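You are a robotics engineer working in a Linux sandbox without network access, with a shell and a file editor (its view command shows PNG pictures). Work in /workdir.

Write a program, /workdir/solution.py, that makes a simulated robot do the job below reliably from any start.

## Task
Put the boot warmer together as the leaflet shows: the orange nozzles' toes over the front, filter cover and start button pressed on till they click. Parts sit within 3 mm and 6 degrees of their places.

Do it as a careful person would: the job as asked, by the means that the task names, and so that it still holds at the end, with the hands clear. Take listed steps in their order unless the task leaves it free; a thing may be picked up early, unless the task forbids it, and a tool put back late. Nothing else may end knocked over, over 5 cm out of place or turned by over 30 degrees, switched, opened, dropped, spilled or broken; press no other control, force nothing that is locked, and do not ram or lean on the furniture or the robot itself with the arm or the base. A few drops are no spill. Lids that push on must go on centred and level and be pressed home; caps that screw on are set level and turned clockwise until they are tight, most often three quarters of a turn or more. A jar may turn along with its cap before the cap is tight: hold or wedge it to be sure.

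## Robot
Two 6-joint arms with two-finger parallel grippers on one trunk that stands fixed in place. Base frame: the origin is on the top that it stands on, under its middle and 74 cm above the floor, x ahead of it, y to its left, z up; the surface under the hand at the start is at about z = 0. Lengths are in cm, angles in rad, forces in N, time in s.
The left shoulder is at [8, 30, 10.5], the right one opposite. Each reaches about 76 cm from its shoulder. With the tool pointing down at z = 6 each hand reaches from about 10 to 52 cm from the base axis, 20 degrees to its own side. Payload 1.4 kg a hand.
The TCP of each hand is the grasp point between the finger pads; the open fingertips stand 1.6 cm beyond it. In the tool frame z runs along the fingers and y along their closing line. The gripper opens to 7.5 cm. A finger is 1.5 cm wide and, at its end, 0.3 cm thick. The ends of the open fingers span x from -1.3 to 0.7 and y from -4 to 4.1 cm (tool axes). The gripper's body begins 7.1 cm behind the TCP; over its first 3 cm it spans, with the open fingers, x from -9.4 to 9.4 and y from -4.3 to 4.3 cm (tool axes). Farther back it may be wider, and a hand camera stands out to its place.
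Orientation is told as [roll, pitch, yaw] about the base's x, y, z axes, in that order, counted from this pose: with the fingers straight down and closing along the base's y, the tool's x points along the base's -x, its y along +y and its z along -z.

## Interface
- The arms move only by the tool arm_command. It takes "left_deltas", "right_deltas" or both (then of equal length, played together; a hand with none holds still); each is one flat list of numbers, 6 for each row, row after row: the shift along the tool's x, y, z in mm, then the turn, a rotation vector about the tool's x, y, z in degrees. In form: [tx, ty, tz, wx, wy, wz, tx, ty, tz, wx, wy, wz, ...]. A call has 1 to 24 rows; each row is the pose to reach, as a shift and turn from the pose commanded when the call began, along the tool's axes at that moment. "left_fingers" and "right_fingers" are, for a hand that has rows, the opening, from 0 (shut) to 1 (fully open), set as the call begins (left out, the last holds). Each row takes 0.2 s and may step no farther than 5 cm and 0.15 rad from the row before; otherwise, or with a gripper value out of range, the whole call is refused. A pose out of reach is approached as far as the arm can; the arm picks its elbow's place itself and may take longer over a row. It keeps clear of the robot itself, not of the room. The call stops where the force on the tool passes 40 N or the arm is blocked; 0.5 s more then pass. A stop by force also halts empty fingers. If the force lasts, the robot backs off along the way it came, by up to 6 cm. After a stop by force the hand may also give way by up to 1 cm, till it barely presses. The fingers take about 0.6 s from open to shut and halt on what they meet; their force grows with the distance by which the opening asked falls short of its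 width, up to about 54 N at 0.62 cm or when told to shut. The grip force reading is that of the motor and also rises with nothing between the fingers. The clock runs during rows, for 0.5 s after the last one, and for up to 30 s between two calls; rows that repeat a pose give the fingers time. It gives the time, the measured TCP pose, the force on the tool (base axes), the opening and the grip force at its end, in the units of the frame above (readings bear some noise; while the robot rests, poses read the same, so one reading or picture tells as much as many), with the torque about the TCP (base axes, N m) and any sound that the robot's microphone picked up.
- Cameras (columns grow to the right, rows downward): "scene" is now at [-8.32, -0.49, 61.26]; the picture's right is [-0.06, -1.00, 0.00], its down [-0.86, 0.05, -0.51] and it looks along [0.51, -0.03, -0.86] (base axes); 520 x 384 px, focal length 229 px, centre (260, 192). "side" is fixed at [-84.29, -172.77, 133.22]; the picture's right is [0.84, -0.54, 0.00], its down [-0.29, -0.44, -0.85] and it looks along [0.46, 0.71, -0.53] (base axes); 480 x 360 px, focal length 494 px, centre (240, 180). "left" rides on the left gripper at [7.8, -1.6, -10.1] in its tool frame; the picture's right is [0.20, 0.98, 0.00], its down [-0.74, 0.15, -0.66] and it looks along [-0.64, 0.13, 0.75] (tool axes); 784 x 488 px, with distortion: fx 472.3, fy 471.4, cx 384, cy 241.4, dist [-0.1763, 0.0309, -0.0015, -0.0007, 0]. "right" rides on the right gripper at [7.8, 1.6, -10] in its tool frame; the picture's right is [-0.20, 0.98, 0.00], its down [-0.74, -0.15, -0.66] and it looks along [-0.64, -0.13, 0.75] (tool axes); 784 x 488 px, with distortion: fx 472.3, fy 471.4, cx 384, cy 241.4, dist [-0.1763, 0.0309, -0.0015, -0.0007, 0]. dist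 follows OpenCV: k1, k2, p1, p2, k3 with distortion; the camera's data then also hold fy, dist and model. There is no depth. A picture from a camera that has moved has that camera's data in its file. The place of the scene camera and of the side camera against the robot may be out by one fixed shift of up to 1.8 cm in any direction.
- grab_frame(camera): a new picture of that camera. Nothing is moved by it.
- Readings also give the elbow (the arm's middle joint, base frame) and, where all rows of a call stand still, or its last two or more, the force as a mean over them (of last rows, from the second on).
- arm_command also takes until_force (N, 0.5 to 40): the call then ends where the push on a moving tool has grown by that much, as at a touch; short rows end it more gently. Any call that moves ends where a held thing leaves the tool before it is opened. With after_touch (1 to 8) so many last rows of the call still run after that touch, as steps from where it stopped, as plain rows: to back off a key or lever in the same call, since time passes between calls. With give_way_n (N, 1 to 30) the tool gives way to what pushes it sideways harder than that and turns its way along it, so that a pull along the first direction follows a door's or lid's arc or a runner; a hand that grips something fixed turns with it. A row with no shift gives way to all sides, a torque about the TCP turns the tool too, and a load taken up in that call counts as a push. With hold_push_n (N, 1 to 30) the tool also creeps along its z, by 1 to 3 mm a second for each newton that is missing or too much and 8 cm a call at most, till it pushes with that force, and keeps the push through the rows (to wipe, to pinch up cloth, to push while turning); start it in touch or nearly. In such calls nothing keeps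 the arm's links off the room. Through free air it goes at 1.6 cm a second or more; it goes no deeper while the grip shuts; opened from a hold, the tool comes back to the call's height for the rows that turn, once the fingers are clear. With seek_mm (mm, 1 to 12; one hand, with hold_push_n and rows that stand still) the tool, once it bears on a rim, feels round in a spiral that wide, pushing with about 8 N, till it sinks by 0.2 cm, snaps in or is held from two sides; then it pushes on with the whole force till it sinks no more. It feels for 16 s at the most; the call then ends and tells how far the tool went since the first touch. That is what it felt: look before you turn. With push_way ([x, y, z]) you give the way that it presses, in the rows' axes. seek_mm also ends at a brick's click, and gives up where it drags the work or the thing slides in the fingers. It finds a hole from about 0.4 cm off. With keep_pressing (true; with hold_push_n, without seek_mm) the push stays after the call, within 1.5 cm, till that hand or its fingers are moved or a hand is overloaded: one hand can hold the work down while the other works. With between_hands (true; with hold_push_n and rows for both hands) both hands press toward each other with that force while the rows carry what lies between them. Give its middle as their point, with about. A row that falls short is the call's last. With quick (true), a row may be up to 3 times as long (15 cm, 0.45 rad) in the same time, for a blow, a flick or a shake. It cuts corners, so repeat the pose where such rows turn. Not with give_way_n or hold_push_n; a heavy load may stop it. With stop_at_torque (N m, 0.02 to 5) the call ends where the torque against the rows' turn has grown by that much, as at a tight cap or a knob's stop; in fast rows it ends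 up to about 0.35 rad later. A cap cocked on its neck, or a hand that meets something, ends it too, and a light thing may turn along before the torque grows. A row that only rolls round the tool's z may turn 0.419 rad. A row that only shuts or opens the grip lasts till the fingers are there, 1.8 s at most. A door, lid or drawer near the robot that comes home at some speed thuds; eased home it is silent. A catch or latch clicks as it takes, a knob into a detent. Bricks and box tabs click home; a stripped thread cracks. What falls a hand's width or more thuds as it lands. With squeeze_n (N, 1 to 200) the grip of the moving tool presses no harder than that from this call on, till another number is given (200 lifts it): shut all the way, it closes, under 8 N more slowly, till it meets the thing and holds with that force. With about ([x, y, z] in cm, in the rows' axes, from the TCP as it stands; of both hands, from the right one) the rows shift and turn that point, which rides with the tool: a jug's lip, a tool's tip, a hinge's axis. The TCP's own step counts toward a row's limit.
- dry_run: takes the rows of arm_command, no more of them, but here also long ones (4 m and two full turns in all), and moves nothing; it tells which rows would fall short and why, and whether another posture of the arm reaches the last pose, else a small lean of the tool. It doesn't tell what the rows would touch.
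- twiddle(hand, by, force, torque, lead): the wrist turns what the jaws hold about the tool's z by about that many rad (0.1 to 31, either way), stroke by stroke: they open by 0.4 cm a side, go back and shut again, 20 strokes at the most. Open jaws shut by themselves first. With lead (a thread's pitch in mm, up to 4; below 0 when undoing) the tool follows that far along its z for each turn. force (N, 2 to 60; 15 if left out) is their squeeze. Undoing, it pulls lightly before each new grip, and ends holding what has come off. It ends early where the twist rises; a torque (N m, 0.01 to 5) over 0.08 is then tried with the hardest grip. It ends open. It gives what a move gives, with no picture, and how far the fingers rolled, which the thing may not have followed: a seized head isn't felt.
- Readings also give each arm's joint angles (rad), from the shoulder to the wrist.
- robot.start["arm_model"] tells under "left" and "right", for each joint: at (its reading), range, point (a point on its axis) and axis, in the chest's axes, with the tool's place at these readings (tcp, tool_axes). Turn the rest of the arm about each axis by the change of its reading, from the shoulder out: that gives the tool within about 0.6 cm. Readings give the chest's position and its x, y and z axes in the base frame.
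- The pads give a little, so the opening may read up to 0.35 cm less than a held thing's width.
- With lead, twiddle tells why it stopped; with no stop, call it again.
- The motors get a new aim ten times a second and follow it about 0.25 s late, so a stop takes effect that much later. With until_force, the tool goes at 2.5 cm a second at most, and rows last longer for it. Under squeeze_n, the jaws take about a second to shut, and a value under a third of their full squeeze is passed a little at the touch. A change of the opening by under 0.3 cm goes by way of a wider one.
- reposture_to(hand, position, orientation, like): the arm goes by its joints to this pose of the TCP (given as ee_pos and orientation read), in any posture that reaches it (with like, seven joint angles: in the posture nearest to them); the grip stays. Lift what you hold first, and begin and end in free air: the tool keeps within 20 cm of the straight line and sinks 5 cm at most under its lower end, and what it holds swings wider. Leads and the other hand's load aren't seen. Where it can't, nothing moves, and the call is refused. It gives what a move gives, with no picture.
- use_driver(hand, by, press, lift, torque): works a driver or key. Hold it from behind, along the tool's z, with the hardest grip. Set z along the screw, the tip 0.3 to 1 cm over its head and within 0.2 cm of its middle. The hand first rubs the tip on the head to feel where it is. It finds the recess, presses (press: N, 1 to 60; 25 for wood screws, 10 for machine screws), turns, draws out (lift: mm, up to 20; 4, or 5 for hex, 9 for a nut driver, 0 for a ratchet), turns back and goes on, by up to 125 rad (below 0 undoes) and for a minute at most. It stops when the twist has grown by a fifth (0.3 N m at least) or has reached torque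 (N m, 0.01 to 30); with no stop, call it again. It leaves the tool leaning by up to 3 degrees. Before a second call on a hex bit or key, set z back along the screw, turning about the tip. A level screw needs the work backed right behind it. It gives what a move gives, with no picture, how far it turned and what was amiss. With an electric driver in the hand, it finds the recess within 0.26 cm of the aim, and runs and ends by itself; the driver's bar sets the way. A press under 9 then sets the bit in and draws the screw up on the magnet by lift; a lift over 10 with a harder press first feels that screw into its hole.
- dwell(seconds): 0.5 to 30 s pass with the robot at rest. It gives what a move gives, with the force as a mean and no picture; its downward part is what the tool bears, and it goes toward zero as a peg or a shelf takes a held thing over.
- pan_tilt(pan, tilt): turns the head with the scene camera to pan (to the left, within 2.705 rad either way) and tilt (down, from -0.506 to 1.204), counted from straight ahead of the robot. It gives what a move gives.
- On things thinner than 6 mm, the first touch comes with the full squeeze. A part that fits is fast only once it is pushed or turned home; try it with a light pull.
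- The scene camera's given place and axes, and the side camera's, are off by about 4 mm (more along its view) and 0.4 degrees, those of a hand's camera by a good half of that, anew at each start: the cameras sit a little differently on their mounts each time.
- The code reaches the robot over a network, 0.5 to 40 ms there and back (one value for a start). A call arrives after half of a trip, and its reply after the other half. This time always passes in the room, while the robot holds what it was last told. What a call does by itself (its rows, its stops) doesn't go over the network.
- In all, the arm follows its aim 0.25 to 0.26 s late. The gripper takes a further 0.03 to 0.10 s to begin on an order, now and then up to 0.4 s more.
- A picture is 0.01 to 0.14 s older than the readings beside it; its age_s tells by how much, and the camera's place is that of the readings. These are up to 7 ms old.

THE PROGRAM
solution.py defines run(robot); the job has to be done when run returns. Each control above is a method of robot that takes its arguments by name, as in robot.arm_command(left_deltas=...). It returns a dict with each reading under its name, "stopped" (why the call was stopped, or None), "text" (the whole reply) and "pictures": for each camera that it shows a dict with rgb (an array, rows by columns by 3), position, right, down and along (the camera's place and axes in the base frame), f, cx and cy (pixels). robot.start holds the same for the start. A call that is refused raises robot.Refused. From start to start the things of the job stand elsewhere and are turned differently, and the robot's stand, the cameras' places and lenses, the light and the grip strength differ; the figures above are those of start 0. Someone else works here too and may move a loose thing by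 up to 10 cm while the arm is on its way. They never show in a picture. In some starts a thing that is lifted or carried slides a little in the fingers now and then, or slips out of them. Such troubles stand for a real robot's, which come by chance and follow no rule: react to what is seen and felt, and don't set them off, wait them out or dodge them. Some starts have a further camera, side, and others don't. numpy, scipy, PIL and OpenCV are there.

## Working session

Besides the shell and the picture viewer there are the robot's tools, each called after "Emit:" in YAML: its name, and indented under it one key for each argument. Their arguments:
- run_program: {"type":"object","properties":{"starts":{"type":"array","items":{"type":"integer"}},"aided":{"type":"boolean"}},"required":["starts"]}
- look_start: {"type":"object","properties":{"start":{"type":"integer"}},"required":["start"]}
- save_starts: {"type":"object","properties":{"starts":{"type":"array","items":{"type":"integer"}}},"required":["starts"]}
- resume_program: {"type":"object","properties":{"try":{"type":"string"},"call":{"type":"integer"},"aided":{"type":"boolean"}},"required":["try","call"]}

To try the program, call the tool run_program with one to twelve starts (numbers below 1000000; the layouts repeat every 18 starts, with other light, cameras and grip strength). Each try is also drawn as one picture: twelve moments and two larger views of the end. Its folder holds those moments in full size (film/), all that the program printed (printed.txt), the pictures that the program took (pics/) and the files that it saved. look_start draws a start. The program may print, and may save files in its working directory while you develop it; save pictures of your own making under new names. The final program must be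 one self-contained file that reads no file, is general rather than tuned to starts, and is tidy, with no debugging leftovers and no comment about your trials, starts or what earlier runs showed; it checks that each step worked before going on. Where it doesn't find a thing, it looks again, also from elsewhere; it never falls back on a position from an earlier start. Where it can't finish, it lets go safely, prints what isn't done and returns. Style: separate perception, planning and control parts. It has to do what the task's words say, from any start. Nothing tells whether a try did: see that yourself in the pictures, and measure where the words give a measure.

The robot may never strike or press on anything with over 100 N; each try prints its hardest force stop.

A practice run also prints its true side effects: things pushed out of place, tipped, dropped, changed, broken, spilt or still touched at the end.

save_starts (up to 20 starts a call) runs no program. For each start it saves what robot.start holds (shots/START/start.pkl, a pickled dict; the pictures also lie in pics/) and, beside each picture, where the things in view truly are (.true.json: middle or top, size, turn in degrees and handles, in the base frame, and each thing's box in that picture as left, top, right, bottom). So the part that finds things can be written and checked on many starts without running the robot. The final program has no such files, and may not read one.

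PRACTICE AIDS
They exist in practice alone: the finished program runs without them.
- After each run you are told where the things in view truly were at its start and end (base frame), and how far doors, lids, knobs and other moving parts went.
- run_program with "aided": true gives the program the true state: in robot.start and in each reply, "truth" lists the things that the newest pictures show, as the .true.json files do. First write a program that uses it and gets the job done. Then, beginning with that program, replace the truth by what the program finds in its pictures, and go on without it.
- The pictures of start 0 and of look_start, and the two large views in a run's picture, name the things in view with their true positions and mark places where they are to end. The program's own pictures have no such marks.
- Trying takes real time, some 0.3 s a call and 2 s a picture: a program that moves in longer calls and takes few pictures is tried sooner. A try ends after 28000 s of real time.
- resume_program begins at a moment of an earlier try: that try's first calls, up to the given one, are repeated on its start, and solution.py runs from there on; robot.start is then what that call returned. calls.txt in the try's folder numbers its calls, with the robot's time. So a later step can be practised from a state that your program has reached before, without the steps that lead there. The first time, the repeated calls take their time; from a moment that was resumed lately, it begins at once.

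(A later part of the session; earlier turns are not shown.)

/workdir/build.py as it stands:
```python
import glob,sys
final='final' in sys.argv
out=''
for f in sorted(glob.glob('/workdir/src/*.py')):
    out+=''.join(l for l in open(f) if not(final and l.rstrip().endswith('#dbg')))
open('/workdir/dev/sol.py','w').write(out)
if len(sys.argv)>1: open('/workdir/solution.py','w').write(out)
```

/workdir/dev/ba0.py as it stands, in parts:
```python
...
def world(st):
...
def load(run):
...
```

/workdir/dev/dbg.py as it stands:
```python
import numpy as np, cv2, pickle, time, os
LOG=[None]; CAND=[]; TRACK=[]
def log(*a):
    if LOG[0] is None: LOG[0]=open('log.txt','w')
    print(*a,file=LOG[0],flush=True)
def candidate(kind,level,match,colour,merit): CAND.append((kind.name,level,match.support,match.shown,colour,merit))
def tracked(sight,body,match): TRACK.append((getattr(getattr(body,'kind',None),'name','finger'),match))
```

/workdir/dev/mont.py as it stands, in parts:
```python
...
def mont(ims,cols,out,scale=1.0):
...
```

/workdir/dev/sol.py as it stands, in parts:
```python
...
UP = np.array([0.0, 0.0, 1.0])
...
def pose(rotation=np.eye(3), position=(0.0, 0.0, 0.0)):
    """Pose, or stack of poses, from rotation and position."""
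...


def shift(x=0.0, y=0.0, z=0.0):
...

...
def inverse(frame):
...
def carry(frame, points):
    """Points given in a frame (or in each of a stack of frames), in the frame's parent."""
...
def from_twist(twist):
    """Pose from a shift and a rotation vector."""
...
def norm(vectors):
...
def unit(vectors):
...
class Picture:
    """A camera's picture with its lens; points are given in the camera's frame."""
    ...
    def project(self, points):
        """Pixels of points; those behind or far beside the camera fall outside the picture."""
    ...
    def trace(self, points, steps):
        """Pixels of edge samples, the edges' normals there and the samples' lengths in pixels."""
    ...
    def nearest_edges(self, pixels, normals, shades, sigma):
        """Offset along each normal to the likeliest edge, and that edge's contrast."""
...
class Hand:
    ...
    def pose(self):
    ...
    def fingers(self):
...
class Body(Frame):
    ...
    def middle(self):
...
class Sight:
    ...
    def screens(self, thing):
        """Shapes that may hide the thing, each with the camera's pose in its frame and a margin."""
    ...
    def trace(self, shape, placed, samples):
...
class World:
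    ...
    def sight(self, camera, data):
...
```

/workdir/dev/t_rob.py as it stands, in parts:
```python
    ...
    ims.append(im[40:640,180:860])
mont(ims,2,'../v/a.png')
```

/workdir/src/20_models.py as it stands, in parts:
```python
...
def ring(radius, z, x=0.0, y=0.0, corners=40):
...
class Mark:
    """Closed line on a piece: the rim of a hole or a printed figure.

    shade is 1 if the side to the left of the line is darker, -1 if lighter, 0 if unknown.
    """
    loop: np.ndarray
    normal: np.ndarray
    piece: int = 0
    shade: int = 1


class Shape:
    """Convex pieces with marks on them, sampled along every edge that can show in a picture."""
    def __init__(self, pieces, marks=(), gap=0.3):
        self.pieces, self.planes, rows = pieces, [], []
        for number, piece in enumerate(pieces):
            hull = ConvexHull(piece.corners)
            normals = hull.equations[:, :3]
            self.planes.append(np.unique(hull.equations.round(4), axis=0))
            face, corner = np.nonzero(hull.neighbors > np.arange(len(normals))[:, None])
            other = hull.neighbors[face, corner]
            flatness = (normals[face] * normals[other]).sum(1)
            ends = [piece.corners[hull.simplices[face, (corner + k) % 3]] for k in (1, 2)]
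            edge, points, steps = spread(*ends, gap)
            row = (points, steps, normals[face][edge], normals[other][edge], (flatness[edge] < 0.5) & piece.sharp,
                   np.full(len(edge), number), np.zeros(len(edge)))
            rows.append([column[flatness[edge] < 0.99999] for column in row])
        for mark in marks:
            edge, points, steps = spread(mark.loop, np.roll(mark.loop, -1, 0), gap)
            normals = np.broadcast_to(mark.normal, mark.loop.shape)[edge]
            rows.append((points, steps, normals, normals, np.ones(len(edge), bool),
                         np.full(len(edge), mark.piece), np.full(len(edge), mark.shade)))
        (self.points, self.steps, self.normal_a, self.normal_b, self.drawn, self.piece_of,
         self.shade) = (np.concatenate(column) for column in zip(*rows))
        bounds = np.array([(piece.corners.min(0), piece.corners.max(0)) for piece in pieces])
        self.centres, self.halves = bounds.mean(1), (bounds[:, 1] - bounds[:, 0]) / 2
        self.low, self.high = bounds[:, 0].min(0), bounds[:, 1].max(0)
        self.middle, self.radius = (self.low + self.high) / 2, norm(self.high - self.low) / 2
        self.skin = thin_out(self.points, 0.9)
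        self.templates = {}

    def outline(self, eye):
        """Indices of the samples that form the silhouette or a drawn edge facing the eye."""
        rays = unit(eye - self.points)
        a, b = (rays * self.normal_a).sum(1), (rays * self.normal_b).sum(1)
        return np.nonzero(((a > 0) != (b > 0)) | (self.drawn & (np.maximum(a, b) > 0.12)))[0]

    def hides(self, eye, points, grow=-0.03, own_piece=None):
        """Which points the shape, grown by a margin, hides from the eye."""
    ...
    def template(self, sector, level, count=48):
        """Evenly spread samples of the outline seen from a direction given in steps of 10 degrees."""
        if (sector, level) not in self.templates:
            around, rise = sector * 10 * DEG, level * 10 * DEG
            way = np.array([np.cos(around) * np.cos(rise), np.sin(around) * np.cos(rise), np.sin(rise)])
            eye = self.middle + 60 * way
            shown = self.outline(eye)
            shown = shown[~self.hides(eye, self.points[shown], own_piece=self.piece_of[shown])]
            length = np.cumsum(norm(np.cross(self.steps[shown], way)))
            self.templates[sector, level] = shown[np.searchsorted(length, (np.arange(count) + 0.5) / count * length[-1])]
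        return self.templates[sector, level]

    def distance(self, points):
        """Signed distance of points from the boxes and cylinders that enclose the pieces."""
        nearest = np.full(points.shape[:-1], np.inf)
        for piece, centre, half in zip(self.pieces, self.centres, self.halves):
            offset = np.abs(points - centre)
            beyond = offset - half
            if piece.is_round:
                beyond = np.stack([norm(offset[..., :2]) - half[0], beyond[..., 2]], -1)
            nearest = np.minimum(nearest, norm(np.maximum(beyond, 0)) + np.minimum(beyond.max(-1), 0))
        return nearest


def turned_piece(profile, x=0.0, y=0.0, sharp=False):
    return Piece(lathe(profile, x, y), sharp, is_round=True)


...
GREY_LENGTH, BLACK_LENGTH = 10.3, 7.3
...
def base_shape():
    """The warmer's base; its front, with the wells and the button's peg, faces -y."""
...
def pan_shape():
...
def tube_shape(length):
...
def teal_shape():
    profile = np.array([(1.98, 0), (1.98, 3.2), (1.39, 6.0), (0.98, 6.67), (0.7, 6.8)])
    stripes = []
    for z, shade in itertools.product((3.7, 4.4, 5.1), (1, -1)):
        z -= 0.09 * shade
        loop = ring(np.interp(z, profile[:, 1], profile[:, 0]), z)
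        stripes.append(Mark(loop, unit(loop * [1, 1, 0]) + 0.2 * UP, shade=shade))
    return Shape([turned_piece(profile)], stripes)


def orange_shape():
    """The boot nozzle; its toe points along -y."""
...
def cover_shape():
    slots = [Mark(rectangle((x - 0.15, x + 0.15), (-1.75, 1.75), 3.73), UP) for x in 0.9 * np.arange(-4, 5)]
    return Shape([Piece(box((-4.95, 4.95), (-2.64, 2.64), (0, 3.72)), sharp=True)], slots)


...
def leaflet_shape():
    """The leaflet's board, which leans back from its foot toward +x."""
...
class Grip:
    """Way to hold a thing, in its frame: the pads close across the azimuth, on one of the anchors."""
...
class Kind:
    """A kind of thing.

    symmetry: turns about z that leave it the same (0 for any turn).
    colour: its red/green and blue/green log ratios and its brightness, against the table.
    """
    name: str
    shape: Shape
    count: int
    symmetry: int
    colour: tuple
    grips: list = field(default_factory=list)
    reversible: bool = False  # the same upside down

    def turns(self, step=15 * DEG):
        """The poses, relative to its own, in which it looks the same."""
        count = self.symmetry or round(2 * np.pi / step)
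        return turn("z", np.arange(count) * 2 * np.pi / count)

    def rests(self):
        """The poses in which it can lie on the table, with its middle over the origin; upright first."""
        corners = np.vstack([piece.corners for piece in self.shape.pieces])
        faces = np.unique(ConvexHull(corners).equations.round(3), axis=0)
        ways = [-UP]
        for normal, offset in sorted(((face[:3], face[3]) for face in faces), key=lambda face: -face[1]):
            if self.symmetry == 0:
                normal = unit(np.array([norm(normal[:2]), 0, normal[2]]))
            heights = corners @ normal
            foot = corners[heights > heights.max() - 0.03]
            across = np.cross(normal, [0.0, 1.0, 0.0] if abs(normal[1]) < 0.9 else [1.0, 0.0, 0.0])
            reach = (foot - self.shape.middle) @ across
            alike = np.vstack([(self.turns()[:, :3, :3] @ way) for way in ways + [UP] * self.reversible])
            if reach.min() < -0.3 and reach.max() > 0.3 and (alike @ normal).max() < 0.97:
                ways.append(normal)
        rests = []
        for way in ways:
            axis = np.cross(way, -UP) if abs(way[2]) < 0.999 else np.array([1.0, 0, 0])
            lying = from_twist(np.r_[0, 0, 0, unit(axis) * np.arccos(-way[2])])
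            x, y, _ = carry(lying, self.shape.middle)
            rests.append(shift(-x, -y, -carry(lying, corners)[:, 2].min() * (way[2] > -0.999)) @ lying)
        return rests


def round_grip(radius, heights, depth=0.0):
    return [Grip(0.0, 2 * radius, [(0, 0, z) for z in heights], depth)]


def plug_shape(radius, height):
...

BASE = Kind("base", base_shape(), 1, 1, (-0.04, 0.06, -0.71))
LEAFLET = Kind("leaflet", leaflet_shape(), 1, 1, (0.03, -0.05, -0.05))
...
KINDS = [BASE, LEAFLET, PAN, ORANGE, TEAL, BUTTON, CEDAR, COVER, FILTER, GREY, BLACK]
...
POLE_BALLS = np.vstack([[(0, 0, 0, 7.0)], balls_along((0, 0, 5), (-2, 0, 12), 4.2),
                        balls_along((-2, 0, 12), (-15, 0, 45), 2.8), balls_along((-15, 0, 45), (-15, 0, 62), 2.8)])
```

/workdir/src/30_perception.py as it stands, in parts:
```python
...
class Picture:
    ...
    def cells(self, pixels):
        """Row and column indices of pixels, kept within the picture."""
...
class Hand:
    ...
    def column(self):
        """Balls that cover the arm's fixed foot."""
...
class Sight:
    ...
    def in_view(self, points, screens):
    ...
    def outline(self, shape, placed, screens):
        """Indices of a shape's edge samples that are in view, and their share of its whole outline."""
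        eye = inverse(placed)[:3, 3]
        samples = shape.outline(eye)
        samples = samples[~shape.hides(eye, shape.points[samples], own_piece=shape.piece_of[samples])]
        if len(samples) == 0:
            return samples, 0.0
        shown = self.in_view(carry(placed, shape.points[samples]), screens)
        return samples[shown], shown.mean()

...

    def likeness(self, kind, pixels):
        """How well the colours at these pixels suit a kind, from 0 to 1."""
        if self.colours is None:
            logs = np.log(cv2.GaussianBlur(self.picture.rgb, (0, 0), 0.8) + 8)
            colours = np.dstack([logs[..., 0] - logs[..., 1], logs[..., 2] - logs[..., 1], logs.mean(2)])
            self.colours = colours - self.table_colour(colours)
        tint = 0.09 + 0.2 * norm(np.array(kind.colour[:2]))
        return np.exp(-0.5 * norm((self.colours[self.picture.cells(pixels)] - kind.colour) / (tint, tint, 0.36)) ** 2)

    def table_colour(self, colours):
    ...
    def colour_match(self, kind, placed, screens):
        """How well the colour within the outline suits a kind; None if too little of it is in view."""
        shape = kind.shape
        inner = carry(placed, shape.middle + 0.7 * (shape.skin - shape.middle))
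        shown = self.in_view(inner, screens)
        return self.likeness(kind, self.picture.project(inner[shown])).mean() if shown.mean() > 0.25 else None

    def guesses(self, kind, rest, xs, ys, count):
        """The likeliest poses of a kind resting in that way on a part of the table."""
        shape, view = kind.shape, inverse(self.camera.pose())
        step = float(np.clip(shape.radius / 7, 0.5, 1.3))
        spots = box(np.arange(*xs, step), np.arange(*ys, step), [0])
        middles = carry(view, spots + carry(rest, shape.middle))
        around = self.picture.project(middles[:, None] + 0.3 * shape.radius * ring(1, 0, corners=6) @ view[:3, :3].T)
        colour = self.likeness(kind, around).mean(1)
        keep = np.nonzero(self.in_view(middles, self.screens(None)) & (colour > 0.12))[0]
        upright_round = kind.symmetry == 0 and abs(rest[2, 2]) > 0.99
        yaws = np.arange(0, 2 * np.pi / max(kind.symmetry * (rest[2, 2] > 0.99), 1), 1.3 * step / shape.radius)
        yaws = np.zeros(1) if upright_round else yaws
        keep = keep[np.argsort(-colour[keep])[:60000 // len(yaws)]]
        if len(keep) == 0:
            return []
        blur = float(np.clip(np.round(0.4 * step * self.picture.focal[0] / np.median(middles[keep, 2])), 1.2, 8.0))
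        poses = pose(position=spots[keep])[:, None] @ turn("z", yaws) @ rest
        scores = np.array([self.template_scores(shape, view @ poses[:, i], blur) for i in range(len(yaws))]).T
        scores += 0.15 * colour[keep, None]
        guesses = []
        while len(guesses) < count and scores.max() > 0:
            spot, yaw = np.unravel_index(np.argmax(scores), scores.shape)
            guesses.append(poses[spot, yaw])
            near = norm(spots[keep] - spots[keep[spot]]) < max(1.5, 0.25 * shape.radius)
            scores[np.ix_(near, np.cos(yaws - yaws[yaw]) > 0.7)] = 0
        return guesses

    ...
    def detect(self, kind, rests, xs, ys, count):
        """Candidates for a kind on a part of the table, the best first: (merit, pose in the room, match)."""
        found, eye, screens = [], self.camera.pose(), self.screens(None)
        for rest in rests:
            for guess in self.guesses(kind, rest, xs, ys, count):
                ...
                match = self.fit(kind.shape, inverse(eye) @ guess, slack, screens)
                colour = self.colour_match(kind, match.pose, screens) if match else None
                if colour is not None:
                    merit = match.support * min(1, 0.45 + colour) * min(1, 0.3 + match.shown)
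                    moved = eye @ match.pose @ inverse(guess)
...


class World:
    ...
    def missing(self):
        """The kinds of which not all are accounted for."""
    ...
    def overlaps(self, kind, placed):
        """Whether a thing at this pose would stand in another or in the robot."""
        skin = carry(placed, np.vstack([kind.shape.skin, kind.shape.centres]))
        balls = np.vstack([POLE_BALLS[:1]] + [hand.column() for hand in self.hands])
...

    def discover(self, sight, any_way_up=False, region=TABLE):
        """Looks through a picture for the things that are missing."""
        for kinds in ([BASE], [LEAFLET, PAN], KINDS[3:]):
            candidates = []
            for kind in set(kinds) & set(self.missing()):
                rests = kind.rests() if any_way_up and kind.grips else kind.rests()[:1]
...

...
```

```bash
        d=pickle.load(open(f'../shots/{s}/start.pkl','rb')); W=World(d); t=time.time(); dbg.CAND.clear()
        S=W.sight(W.scene_camera,d['pictures']['scene']); W.discover(S)
        T=truth_poses(things(s)); out=[]
        for b in W.bodies:
            if b.kind is LEAFLET: out.append(f'L{np.round(b.pose()[:2,3])}'); continue
            e=[(norm(P[:2,3]-b.pose()[:2,3]),np.degrees(yaw_of(inverse(P)@b.pose()))) for k,P in T if k is b.kind]
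            e,a=min(e) if e else (99,0)
            if b.kind.symmetry: a=(a+180/b.kind.symmetry)%(360/b.kind.symmetry)-180/b.kind.symmetry
            else: a=0
            if e>2 or abs(a)>8: out.append(f'BAD {b.kind.name} {np.round(b.pose()[:2,3])} {e:.1f} {a:.0f}')
        print(s,f'{time.time()-t:.1f}s',len(W.bodies),out,'missing',[k.name.split()[0] for k in W.missing()])
        for n,P,su,sh,c,m in dbg.CAND:
            ok=any(k.name==n and norm(Q[:2,3]-P[:2,3])<1.6 and (k.symmetry==0 or np.cos(k.symmetry*yaw_of(inverse(Q)@P))>.9) for k,Q in T)
            ALL.append((s,n,ok,su,sh,c,m,P[:2,3]))
    pickle.dump(ALL,open('cand.pkl','wb'))
E
python3 t_det.py 0 1 2 3
```

```text
base [([0.0, 0.0, 1.0], np.float64(0.0)), ([0.0, 0.51, 0.86], np.float64(4.64)), ([0.0, -0.51, 0.86], np.float64(4.64)), ([0.0, 0.04, -1.0], np.float64(7.11)), ([0.0, 0.87, 0.49], np.float64(7.76)), ([0.0, -0.87, 0.49], np.float64(7.76)), ([0.0, 1.0, 0.0], np.float64(8.98)), ([0.0, -1.0, 0.0], np.float64(8.98)), ([0.0, -0.59, -0.81], np.float64(9.08)), ([-0.05, 0.5, -0.86], np.float64(9.28)), ([0.0, 0.74, -0.68], np.float64(9.76)), ([0.0, -0.87, -0.49], np.float64(10.05)), ([1.0, 0.0, 0.0], np.float64(14.98)), ([-1.0, 0.0, 0.0], np.float64(14.98)), ([0.5, 0.87, -0.0], np.float64(15.04)), ([0.5, -0.87, -0.0], np.float64(15.04)), ([-0.5, 0.87, -0.0], np.float64(15.04)), ([-0.5, -0.87, -0.0], np.float64(15.04)), ([0.87, 0.5, -0.0], np.float64(17.23)), ([0.87, -0.5, -0.0], np.float64(17.23)), ([-0.87, 0.5, -0.0], np.float64(17.23)), ([-0.87, -0.5, -0.0], np.float64(17.23))]
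leaflet [([0.0, 0.0, 1.0], np.float64(0.0)), ([0.82, 0.0, -0.57], np.float64(0.02)), ([-0.82, 0.0, 0.57], np.float64(0.2)), ([0.0, 1.0, 0.0], np.float64(21.7)), ([0.0, -1.0, 0.0], np.float64(21.7))]
drip pan [([0.0, 0.0, 1.0], np.float64(0.0)), ([0.0, 0.0, -1.0], np.float64(1.5)), ([0.0, 1.0, 0.0], np.float64(2.8)), ([1.0, 0.0, 0.0], np.float64(14.0))]
orange nozzle [([0.0, 0.0, 1.0], np.float64(0.0)), ([0.32, 0.77, 0.56], np.float64(1.64)), ([-0.32, 0.77, 0.56], np.float64(1.64)), ([0.55, 0.65, 0.52], np.float64(1.69)), ([-0.55, 0.65, 0.52], np.float64(1.69)), ([0.0, 0.86, 0.51], np.float64(1.71)), ([0.78, 0.48, 0.4], np.float64(1.81)), ([-0.78, 0.48, 0.4], np.float64(1.81)), ([0.96, 0.23, 0.18], np.float64(1.95)), ([-0.96, 0.23, 0.18], np.float64(1.95)), ([0.38, -0.91, 0.18], np.float64(1.95)), ([-0.38, -0.91, 0.18], np.float64(1.95)), ([1.0, 0.05, 0.0], np.float64(1.98)), ([-1.0, 0.05, 0.0], np.float64(1.98)), ([0.01, -1.0, -0.02], np.float64(2.03)), ([0.0, -0.73, -0.68], np.float64(5.19)), ([0.0, -0.08, -1.0], np.float64(6.22)), ([0.0, 0.25, -0.97], np.float64(6.43))]
teal nozzle [([0.0, 0.0, 1.0], np.float64(0.0)), ([-0.98, 0.0, -0.21], np.float64(2.6)), ([0.0, 0.0, -1.0], np.float64(6.8))]
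start button [([0.0, 0.0, 1.0], np.float64(0.0)), ([-1.0, 0.0, 0.0], np.float64(1.37)), ([0.0, 0.0, -1.0], np.float64(1.63))]
cedar cartridge [([0.0, 0.0, 1.0], np.float64(0.0)), ([-1.0, 0.0, 0.0], np.float64(1.19))]
filter cover [([0.0, 0.0, 1.0], np.float64(0.0)), ([0.0, 1.0, 0.0], np.float64(2.64)), ([0.0, 0.0, -1.0], np.float64(3.72)), ([1.0, 0.0, 0.0], np.float64(4.95))]
air filter [([0.0, 0.0, 1.0], np.float64(0.0)), ([-1.0, 0.0, 0.0], np.float64(1.57))]
grey tube [([0.0, 0.0, 1.0], np.float64(0.0)), ([-1.0, 0.0, 0.0], np.float64(1.98)), ([0.0, 0.0, -1.0], np.float64(10.3))]
black tube [([0.0, 0.0, 1.0], np.float64(0.0)), ([-1.0, 0.0, 0.0], np.float64(1.98)), ([0.0, 0.0, -1.0], np.float64(7.3))]
0 3.8s 12 ['L[ 55. -12.]'] missing ['orange', 'filter', 'grey', 'black']
1 3.3s 10 ['L[55. 10.]'] missing ['orange', 'teal', 'start', 'filter', 'grey']
2 3.4s 13 ['L[55.  7.]', 'BAD cedar cartridge [ 20. -70.] 29.2 0'] missing ['filter', 'grey', 'black']
3 3.4s 12 ['L[55.  3.]'] missing ['orange', 'teal', 'start', 'grey']
```

```bash
cd /workdir; python3 - <<'E'
s=open('src/20_models.py').read()
a=s.index('    def rests(self):'); b=s.index('def round_grip')
s=s[:a]+'''    def rests(self):
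        """The poses in which it can lie on the table with its middle over the origin, upright first."""
        corners = np.vstack([piece.corners for piece in self.shape.pieces])
        rests = [shift(*-self.shape.middle[:2])]
        for down in unit(np.array(self.falls, float).reshape(-1, 3)):
            axis = np.cross(down, -UP) if down[2] < 0.999 else np.array([1.0, 0.0, 0.0])
            lying = from_twist(np.r_[0, 0, 0, unit(axis) * np.arccos(-down[2])])
            rests.append(shift(*-carry(lying, self.shape.middle)[:2], -carry(lying, corners)[:, 2].min()) @ lying)
        return rests


'''+s[b:]
s=s.replace('''    colour: its red/green and blue/green log ratios and its brightness, against the table.
''','''    colour: its red/green and blue/green log ratios and its brightness, against the table.
    falls: the directions in its frame that can point down once it has fallen over.
''')
s=s.replace('''    reversible: bool = False  # the same upside down
''','''    falls: list = field(default_factory=list)
    reversible: bool = False  # the same upside down
''')
a=s.index('BASE = Kind('); b=s.index('KINDS = ')
s=s[:a]+'''SIDE, FLANK = (1, 0, 0), (0, 1, 0)
BASE = Kind("base", base_shape(), 1, 1, (-0.04, 0.06, -0.71))
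LEAFLET = Kind("leaflet", leaflet_shape(), 1, 1, (0.03, -0.05, -0.05))
PAN = Kind("drip pan", pan_shape(), 1, 2, (-0.27, 0.40, -0.58), [Grip(0.0, 5.6, [(0, 0, 0.95)], 1.0)], [UP, FLANK])
CEDAR = Kind("cedar cartridge", plug_shape(1.19, 3.07), 1, 0, (0.31, -0.28, -0.72),
             round_grip(1.19, (2.6, 1.6), 1.0), [SIDE], reversible=True)
FILTER = Kind("air filter", plug_shape(1.57, 3.09), 1, 0, (0.0, 0.0, 0.2),
              round_grip(1.57, (2.6, 1.6), 1.0), [SIDE], reversible=True)
BUTTON = Kind("start button", Shape([turned_piece([(1.37, 0), (1.37, 1.43), (1.17, 1.63)])], gap=0.2), 1, 0,
              (0.97, -0.07, -0.88), round_grip(1.37, (0.95,), 1.0), [SIDE, UP])
COVER = Kind("filter cover", cover_shape(), 1, 2, (-0.03, 0.04, -0.25), [Grip(0.0, 5.28, [(0, 0, 2.3)])], [UP, FLANK, SIDE])
GREY = Kind("grey tube", tube_shape(GREY_LENGTH), 4, 0, (-0.03, 0.02, -0.68), round_grip(1.985, (6.3, 4.5)), [SIDE, UP])
BLACK = Kind("black tube", tube_shape(BLACK_LENGTH), 2, 0, (0.0, -0.01, -1.44), round_grip(1.985, (3.5,)), [SIDE, UP])
TEAL = Kind("teal nozzle", teal_shape(), 2, 0, (-0.61, 0.05, -0.92), round_grip(1.98, (2.2,)), [SIDE, (0.98, 0, 0.21)])
ORANGE = Kind("orange nozzle", orange_shape(), 2, 1, (0.5, -0.5, -0.48),
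              [Grip(side * np.pi / 2, 3.52, [(0, -0.3, 4.9)], 0.5) for side in (1, -1)]
              + [Grip(azimuth, 6.47, [(0, -1.27, 4.9)], 0.3) for azimuth in (0, np.pi)],
              [(1, -0.05, 0), (-1, -0.05, 0), FLANK, (0, 0.08, 1), (0, -0.25, 0.97), (0, -0.86, -0.51)])
'''+s[b:]
open('src/20_models.py','w').write(s)
E
python3 build.py; cd dev; sed -i '/for k in KINDS: print/d' t_det.py; python3 t_det.py $(seq 0 17); cat > t_cand.py <<'E'
import pickle,numpy as np
A=pickle.load(open('cand.pkl','rb'))
for n in dict.fromkeys(a[1] for a in A):
    if n=='leaflet': print(n,[round(max(a[6] for a in A if a[1]==n and a[0]==s),2) for s in set(a[0] for a in A if a[1]==n)]); continue
    best={}
    for a in A:
        if a[1]==n and a[2]:
            k=(a[0],*np.round(a[7]/4)); 
            if k not in best or a[6]>best[k][6]: best[k]=a
    T=np.array([a[3:7] for a in best.values() if a[4]>.7])
    F=sorted([a for a in A if a[1]==n and not a[2]],key=lambda a:-a[6])[:4]
    print(n,'true n',len(T),'sup',np.percentile(T[:,0],[0,10,50]).round(2),'col',np.percentile(T[:,2],[0,10,50]).round(2),'merit',np.percentile(T[:,3],[0,10,50]).round(2))
    print('    false',[(a[0],*np.round(a[7]).astype(int).tolist(),*np.round(a[3:7],2).tolist()) for a in F])
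E
python3 t_cand.py
```

```text
0 3.6s 12 ['L[ 55. -12.]'] missing ['orange', 'filter', 'grey', 'black']
1 3.2s 10 ['L[55. 10.]'] missing ['orange', 'teal', 'start', 'filter', 'grey']
2 3.3s 13 ['L[55.  7.]', 'BAD cedar cartridge [ 20. -70.] 29.2 0'] missing ['filter', 'grey', 'black']
3 3.4s 12 ['L[55.  3.]'] missing ['orange', 'teal', 'start', 'grey']
4 3.4s 10 ['L[55.  3.]'] missing ['orange', 'start', 'filter', 'grey', 'black']
5 3.2s 13 ['L[ 56. -14.]'] missing ['teal', 'filter', 'grey']
6 3.5s 10 ['L[ 54. -20.]'] missing ['teal', 'start', 'filter', 'grey']
7 3.5s 12 ['L[56.  7.]'] missing ['orange', 'teal', 'start', 'grey', 'black']
8 3.2s 11 ['L[54. -4.]'] missing ['teal', 'start', 'filter', 'black']
9 3.4s 10 ['L[ 50. -15.]', 'BAD air filter [22. 12.] 37.7 0'] missing ['teal', 'cedar', 'filter', 'grey', 'black']
10 3.2s 12 ['L[54. 20.]'] missing ['drip', 'orange', 'teal', 'grey']
11 3.4s 13 ['L[56. -6.]', 'BAD air filter [17. -4.] 23.1 0', 'BAD cedar cartridge [ 20. -71.] 42.2 0', 'BAD grey tube [ 53. -17.] 3.8 0'] missing ['filter', 'grey', 'black']
12 3.5s 16 ['L[55. 16.]'] missing ['teal']
13 3.4s 12 ['L[51. -6.]', 'BAD cedar cartridge [ 21. -72.] 34.0 0'] missing ['teal', 'filter', 'grey']
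14 3.4s 13 ['L[49. -7.]'] missing ['cedar', 'filter', 'grey']
15 3.4s 10 ['L[ 55. -11.]'] missing ['orange', 'teal', 'cedar', 'filter', 'grey', 'black']
16 3.2s 12 ['L[ 56. -25.]', 'BAD air filter [26. -3.] 42.4 0'] missing ['teal', 'cedar', 'filter', 'black']
17 3.3s 12 ['L[55. -9.]', 'BAD air filter [15.  7.] 43.7 0'] missing ['teal', 'cedar', 'filter', 'grey', 'black']
base true n 17 sup [0.86 0.86 0.9 ] col [0.66 0.72 0.77] merit [0.86 0.86 0.9 ]
    false [(11, 36, -3, 0.91, 1.0, 0.77, 0.91), (9, 35, -9, 0.66, 1.0, 0.79, 0.66), (1, 42, 16, 0.65, 1.0, 0.65, 0.65), (13, 32, -4, 0.65, 1.0, 0.79, 0.65)]
leaflet [0.92, 0.91, 0.95, 0.95, 0.93, 0.96, np.float64(0.68), 0.93, 0.92, 0.96, np.float64(0.97), 0.87, 0.92, 0.93, 0.94, 0.96, 0.93, 0.97]
drip pan true n 18 sup [0.67 0.86 0.91] col [0.43 0.45 0.58] merit [0.63 0.79 0.88]
    false [(5, 38, -3, 0.95, 1.0, 0.7, 0.95), (2, 35, -2, 0.76, 1.0, 0.62, 0.76), (11, 17, -11, 0.75, 1.0, 0.57, 0.75), (11, 16, -15, 0.8, 0.94, 0.44, 0.7)]
orange nozzle true n 25 sup [0.74 0.81 0.88] col [0.3  0.37 0.57] merit [0.56 0.74 0.85]
    false [(9, 32, 23, 0.85, 1.0, 0.62, 0.85), (5, 37, -55, 0.76, 1.0, 0.63, 0.76), (3, 40, -23, 0.79, 1.0, 0.51, 0.76), (5, 39, -54, 0.76, 1.0, 0.54, 0.75)]
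teal nozzle true n 43 sup [0.33 0.41 0.61] col [0.22 0.51 0.69] merit [0.22 0.41 0.6 ]
    false [(5, 40, 17, 0.63, 1.0, 0.83, 0.63), (11, 40, 37, 0.49, 0.88, 0.69, 0.49), (12, 34, 49, 0.49, 1.0, 0.6, 0.49), (0, 40, 21, 0.48, 1.0, 0.59, 0.48)]
black tube true n 23 sup [0.49 0.83 0.89] col [0.35 0.39 0.74] merit [0.49 0.73 0.88]
    false [(13, 41, 20, 0.7, 1.0, 0.7, 0.7), (12, 62, 60, 0.82, 1.0, 0.34, 0.65), (11, 54, 26, 0.61, 1.0, 0.64, 0.61), (5, 46, -35, 0.58, 1.0, 0.63, 0.58)]
filter cover true n 4 sup [0.81 0.85 0.95] col [0.8  0.8  0.83] merit [0.81 0.85 0.95]
    false [(12, 32, -22, 0.77, 1.0, 0.78, 0.77), (3, 24, -31, 0.69, 0.95, 0.8, 0.69), (10, 32, -25, 0.63, 1.0, 0.74, 0.63), (17, 53, -15, 0.55, 0.87, 0.51, 0.53)]
grey tube true n 53 sup [0.55 0.7  0.89] col [0.43 0.57 0.82] merit [0.55 0.7  0.89]
    false [(5, 45, 8, 0.9, 1.0, 0.84, 0.9), (13, 46, -12, 0.86, 0.97, 0.76, 0.86), (5, 35, -39, 0.78, 1.0, 0.62, 0.78), (16, 7, -9, 0.75, 1.0, 0.62, 0.75)]
air filter true n 16 sup [0.79 0.88 0.95] col [0.43 0.5  0.64] merit [0.79 0.83 0.94]
    false [(11, 17, -4, 0.99, 0.79, 0.57, 0.99), (17, 15, 7, 0.98, 0.76, 0.56, 0.98), (11, 15, -11, 0.98, 0.8, 0.55, 0.98), (11, 14, -17, 0.98, 0.78, 0.52, 0.95)]
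start button true n 18 sup [0.29 0.32 0.87] col [0.16 0.18 0.54] merit [0.21 0.23 0.78]
    false [(5, 31, 17, 0.99, 1.0, 0.66, 0.99), (11, 40, 31, 0.61, 1.0, 0.52, 0.59), (11, 39, 32, 0.65, 1.0, 0.34, 0.51), (12, 40, 57, 0.53, 1.0, 0.47, 0.48)]
cedar cartridge true n 12 sup [0.63 0.7  0.93] col [0.32 0.41 0.59] merit [0.48 0.64 0.92]
    false [(11, 20, -71, 0.79, 0.78, 0.61, 0.79), (8, 29, -70, 0.78, 1.0, 0.59, 0.78), (4, 31, -70, 0.77, 1.0, 0.66, 0.77), (13, 21, -72, 0.76, 1.0, 0.67, 0.76)]
```

```bash
cd /workdir/dev; cat >> dbg.py <<'E'
def overlay(sight,things=None,scale=2,gamma=0.7):
    import sys; S=sys.modules[type(sight).__module__].__dict__ if type(sight).__module__ in sys.modules else None
    pic=sight.picture; inv=np.linalg.inv
    im=cv2.resize(((pic.rgb[...,::-1]/255.)**gamma*255).astype('uint8'),None,fx=scale,fy=scale,interpolation=cv2.INTER_CUBIC)
    eye=sight.camera.pose()
    if things is None: things=[b for b in sight.world.bodies if not b.lost]+(sight.camera.parent.fingers() if sight.camera.name!='scene' else [])
    for b in things:
        P=inv(eye)@b.pose(); sm,_=sight.outline(b.shape,P,sight.screens(b))
        if len(sm)<2: continue
        u,n,L=sight.trace(b.shape,P,sm); o,c=pic.nearest_edges(u,n,b.shape.shade[sm],1.2)
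        for p,a,g in zip(u,o,c): cv2.circle(im,tuple(np.round((p*scale+(scale-1)/2)*4).astype(int)),3 if scale<2 else 4,(0,255,0) if g>0.014 and abs(a)<1.1 else (0,0,255),-1,cv2.LINE_AA,2)
    return im[::-1,::-1].copy() if pic.lens.any() else im
E
cat > t_b.py <<'E'
from t_det import *
from mont import mont
A=pickle.load(open('cand.pkl','rb'));ims=[]
for s in range(18):
    c=[a for a in A if a[0]==s and a[1]=='start button' and a[2]]
    if not c: continue
    a=max(c,key=lambda a:a[6]); d=pickle.load(open(f'../shots/{s}/start.pkl','rb')); P=Picture(d['pictures']['scene'])
    u=P.project(carry(inverse(P.stated_pose),np.r_[a[7],.8])).astype(int)
    im=cv2.resize(d['pictures']['scene']['rgb'][u[1]-12:u[1]+12,u[0]-12:u[0]+12,::-1],None,fx=7,fy=7,interpolation=0)
    cv2.putText(im,f'{s} {a[3]:.2f} {a[4]:.1f} {a[5]:.2f}',(2,14),0,.45,(0,255,255),1); ims.append(im)
mont(ims,7,'../v/a.png')
E
python3 t_b.py
```

```text
(no output)
```

View /workdir/v/a.png

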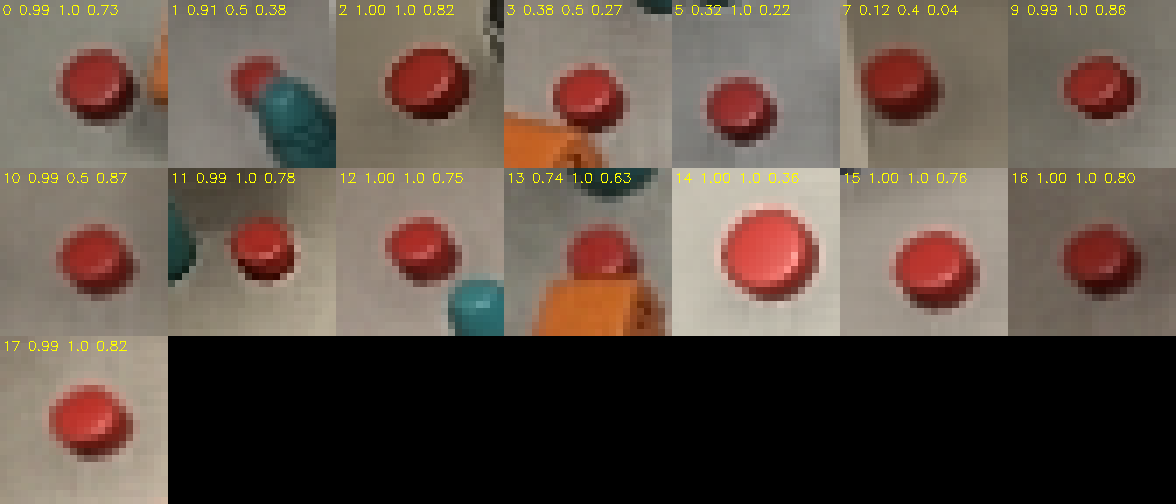

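```bash
cd /workdir; python3 - <<'E'
s=open('src/20_models.py').read()
s=s.replace('''    shade is 1 if the side to the left of the line is darker, -1 if lighter, 0 if unknown.
''','''    shade is 1 if the side to the left of the line is darker, -1 if lighter, 0 if unknown.
    width is that of the figure, which a picture has to resolve.
''')
s=s.replace('''    shade: int = 1
''','''    shade: int = 1
    width: float = np.inf
''')
s=s.replace("np.full(len(edge), number), np.zeros(len(edge)))","np.full(len(edge), number), np.zeros(len(edge)), np.full(len(edge), np.inf))")
s=s.replace("np.full(len(edge), mark.piece), np.full(len(edge), mark.shade)))","*(np.full(len(edge), value) for value in (mark.piece, mark.shade, mark.width))))")
s=s.replace('''         self.shade) = (np''','''         self.shade, self.width) = (np''')
s=s.replace('''    def outline(self, eye):
        """Indices of the samples that form the silhouette or a drawn edge facing the eye."""
        rays = unit(eye - self.points)
        a, b = (rays * self.normal_a).sum(1), (rays * self.normal_b).sum(1)
        return np.nonzero(((a > 0) != (b > 0)) | (self.drawn & (np.maximum(a, b) > 0.12)))[0]
''','''    def outline(self, eye, finest):
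        """Indices of the samples that the eye sees as silhouette or as drawn edges no finer than that."""
        rays = unit(eye - self.points)
        a, b = (rays * self.normal_a).sum(1), (rays * self.normal_b).sum(1)
        facing = np.maximum(a, b)
        shown = np.nonzero((((a > 0) != (b > 0)) | (self.drawn & (facing > 0.12))) & (self.width > finest))[0]
        return shown[~self.hides(eye, self.points[shown], own_piece=self.piece_of[shown])]
''')
s=s.replace('''            eye = self.middle + 60 * way
            shown = self.outline(eye)
            shown = shown[~self.hides(eye, self.points[shown], own_piece=self.piece_of[shown])]
''','''            shown = self.outline(self.middle + 60 * way, finest=0.5)
''')
s=s.replace("+ 0.2 * UP, shade=shade))","+ 0.2 * UP, shade=shade, width=0.18))")
s=s.replace("(-1.75, 1.75), 3.73), UP) for x in 0.9 * np.arange(-4, 5)]","(-1.75, 1.75), 3.73), UP, width=0.3)\n             for x in 0.9 * np.arange(-4, 5)]")
s=s.replace('''def turned_piece(''','''    def box_distance(self, points):
        """Signed distance of points from the box that encloses the whole shape."""
        beyond = np.abs(points - self.middle) - (self.high - self.low) / 2
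        return norm(np.maximum(beyond, 0)) + np.minimum(beyond.max(-1), 0)


def turned_piece(''').replace("        return nearest\n\n\n    def box_distance","        return nearest\n\n    def box_distance")
open('src/20_models.py','w').write(s)
s=open('src/30_perception.py').read()
s=s.replace('''        eye = inverse(placed)[:3, 3]
        samples = shape.outline(eye)
        samples = samples[~shape.hides(eye, shape.points[samples], own_piece=shape.piece_of[samples])]
''','''        eye = inverse(placed)[:3, 3]
        samples = shape.outline(eye, finest=2.6 * norm(eye - shape.middle) / self.picture.focal[0])
''')
s=s.replace('''    def likeness(self, kind, pixels):
        """How well the colours at these pixels suit a kind, from 0 to 1."""
''','''    def likeness(self, colour, pixels):
        """How well the picture at these pixels suits a colour given against the table's, from 0 to 1."""
''')
s=s.replace('''        tint = 0.09 + 0.2 * norm(np.array(kind.colour[:2]))
        return np.exp(-0.5 * norm((self.colours[self.picture.cells(pixels)] - kind.colour) / (tint, tint, 0.36)) ** 2)
''','''        tint = 0.09 + 0.2 * norm(np.array(colour[:2]))
        return np.exp(-0.5 * norm((self.colours[self.picture.cells(pixels)] - colour) / (tint, tint, 0.36)) ** 2)
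''')
s=s.replace("self.likeness(kind, ","self.likeness(kind.colour, ")
s=s.replace('''    def guesses(self''','''    def on_table(self, kind, placed, screens):
        """Whether what surrounds a thing at this pose in the room has the table's colour."""
        x, y, _ = carry(placed, kind.shape.middle)
        around = carry(inverse(self.camera.pose()), ring(kind.shape.radius + 1.5, 0, x, y))
        shown = self.in_view(around, screens)
        return shown.sum() < 8 or np.percentile(self.likeness((0, 0, -0.2), self.picture.project(around[shown])), 70) > 0.3

    def guesses(self''')
s=s.replace("                if colour is not None:\n","                if colour is not None and self.on_table(kind, guess, screens):\n")
a=s.index("        skin = carry(placed, np.vstack([kind.shape.skin"); b=s.index("    def discover(")
s=s[:a]+'''        skin, middle = carry(placed, kind.shape.skin), carry(placed, kind.shape.middle)
        balls = np.vstack([POLE_BALLS[:1]] + [hand.column() for hand in self.hands])
        if (norm(skin[:, None] - balls[:, :3]) < balls[:, 3] - 2).any():
            return True
        inner = (skin + middle) / 2
        return any(body.shape.box_distance(carry(inverse(body.pose()), inner)).min() < 0
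                   for body in self.bodies if not body.lost and body.kind is not LEAFLET)

'''+s[b:]
s=s.replace("for kinds in ([BASE], [LEAFLET, PAN], KINDS[3:]):","for kinds in ([BASE], [LEAFLET, PAN], KINDS[3:], KINDS[2:]):")
s=s.replace("for kind in set(kinds) & set(self.missing()):","for kind in filter(kinds.__contains__, self.missing()):")
open('src/30_perception.py','w').write(s)
E
python3 build.py; cd dev; sed -i 's/<1.6 and/<2.4 and/' t_det.py; python3 t_det.py $(seq 0 17); python3 t_cand.py
```

```text
0 4.5s 12 ['L[ 55. -12.]'] missing ['orange', 'filter', 'grey', 'black']
1 3.7s 12 ['L[55. 10.]'] missing ['orange', 'teal', 'start', 'grey']
2 4.3s 12 ['L[55.  7.]'] missing ['cedar', 'filter', 'grey', 'black']
3 3.7s 14 ['L[55.  3.]'] missing ['orange', 'start', 'grey']
4 3.9s 11 ['L[55.  3.]'] missing ['orange', 'start', 'grey', 'black']
5 4.0s 15 ['L[ 56. -14.]'] missing ['filter', 'grey']
6 3.8s 12 ['L[ 54. -20.]'] missing ['teal', 'start', 'grey']
7 4.0s 12 ['L[56.  7.]'] missing ['orange', 'teal', 'start', 'grey', 'black']
8 3.9s 12 ['L[54. -4.]'] missing ['teal', 'start', 'filter', 'black']
9 4.1s 12 ['L[ 50. -15.]'] missing ['cedar', 'filter', 'grey', 'black']
10 3.6s 13 ['L[54. 20.]'] missing ['drip', 'orange', 'teal', 'grey']
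11 3.4s 13 ['L[56. -6.]', 'BAD grey tube [ 53. -17.] 3.8 0'] missing ['cedar', 'grey', 'black']
12 3.2s 17 ['L[55. 16.]'] missing []
13 3.4s 14 ['L[51. -6.]', 'BAD filter cover [ 49. -18.] 43.5 82'] missing ['cedar', 'grey']
14 4.2s 13 ['L[49. -7.]'] missing ['cedar', 'filter', 'grey']
15 4.2s 11 ['L[ 55. -11.]'] missing ['orange', 'cedar', 'filter', 'grey', 'black']
16 3.8s 14 ['L[ 56. -25.]'] missing ['cedar', 'air', 'black']
17 4.5s 13 ['L[55. -9.]'] missing ['cedar', 'filter', 'grey', 'black']
base true n 18 sup [0.86 0.86 0.91] col [0.66 0.72 0.77] merit [0.86 0.86 0.91]
    false [(9, 35, -9, 0.66, 1.0, 0.79, 0.66), (1, 42, 16, 0.65, 1.0, 0.65, 0.65), (13, 32, -4, 0.65, 1.0, 0.79, 0.65), (12, 35, 17, 0.65, 1.0, 0.77, 0.65)]
leaflet [0.92, 0.91, 0.95, 0.95, 0.93, 0.96, np.float64(0.68), 0.93, 0.92, 0.96, np.float64(0.97), 0.87, 0.92, 0.93, 0.94, 0.96, 0.93, 0.97]
drip pan true n 21 sup [0.6  0.67 0.9 ] col [0.43 0.45 0.67] merit [0.6  0.67 0.88]
    false [(2, 35, -2, 0.76, 1.0, 0.62, 0.76), (11, 17, -11, 0.75, 1.0, 0.57, 0.75), (11, 16, -15, 0.8, 0.94, 0.44, 0.7), (12, 34, 37, 0.7, 1.0, 0.57, 0.7)]
orange nozzle true n 33 sup [0.31 0.52 0.85] col [0.15 0.31 0.56] merit [0.25 0.5  0.83]
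    false [(5, 37, -55, 0.76, 1.0, 0.63, 0.76), (3, 40, -23, 0.79, 1.0, 0.51, 0.76), (5, 39, -54, 0.76, 1.0, 0.54, 0.75), (8, 34, 35, 0.74, 0.81, 0.56, 0.74)]
teal nozzle true n 55 sup [0.23 0.52 0.96] col [0.02 0.41 0.67] merit [0.1  0.47 0.96]
    false [(11, 40, 37, 0.69, 0.76, 0.68, 0.69), (15, 33, -32, 0.63, 0.93, 0.54, 0.62), (13, 38, 28, 0.6, 1.0, 0.65, 0.6), (0, 40, 21, 0.6, 1.0, 0.59, 0.6)]
start button true n 22 sup [0.29 0.3  0.68] col [0.16 0.19 0.43] merit [0.19 0.23 0.65]
    false [(11, 40, 31, 0.61, 1.0, 0.52, 0.59), (11, 39, 32, 0.65, 1.0, 0.34, 0.51), (10, 32, -14, 0.8, 1.0, 0.12, 0.46), (5, 32, 17, 0.56, 1.0, 0.34, 0.45)]
cedar cartridge true n 12 sup [0.63 0.7  0.93] col [0.32 0.41 0.59] merit [0.48 0.64 0.92]
    false [(7, 29, -24, 0.83, 1.0, 0.33, 0.65), (2, 4, -65, 0.64, 1.0, 0.54, 0.64), (2, 4, -65, 0.63, 1.0, 0.55, 0.63), (14, 32, -35, 0.66, 1.0, 0.51, 0.63)]
filter cover true n 10 sup [0.7  0.87 0.94] col [0.71 0.74 0.79] merit [0.7  0.87 0.94]
    false [(9, 26, 1, 0.79, 0.67, 0.71, 0.76), (9, 26, 1, 0.79, 0.67, 0.7, 0.76), (13, 49, -18, 0.72, 0.76, 0.52, 0.7), (12, 50, 4, 0.68, 0.84, 0.78, 0.68)]
air filter true n 17 sup [0.79 0.85 0.95] col [0.43 0.5  0.62] merit [0.79 0.83 0.94]
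    false [(11, 17, -4, 0.99, 0.79, 0.57, 0.99), (17, 15, 7, 0.98, 0.76, 0.56, 0.98), (11, 15, -11, 0.98, 0.8, 0.55, 0.98), (11, 14, -17, 0.98, 0.78, 0.52, 0.95)]
grey tube true n 61 sup [0.48 0.6  0.88] col [0.43 0.58 0.82] merit [0.48 0.6  0.88]
    false [(5, 35, -39, 0.78, 1.0, 0.62, 0.78), (16, 7, -9, 0.75, 1.0, 0.62, 0.75), (5, 14, -1, 0.74, 1.0, 0.63, 0.74), (12, 12, -3, 0.74, 1.0, 0.56, 0.74)]
black tube true n 30 sup [0.43 0.49 0.89] col [0.21 0.38 0.72] merit [0.3  0.49 0.84]
    false [(12, 62, 60, 0.82, 1.0, 0.34, 0.65), (11, 54, 26, 0.61, 1.0, 0.64, 0.61), (5, 43, -33, 0.57, 1.0, 0.64, 0.57), (17, 52, -28, 0.77, 0.52, 0.43, 0.55)]
```

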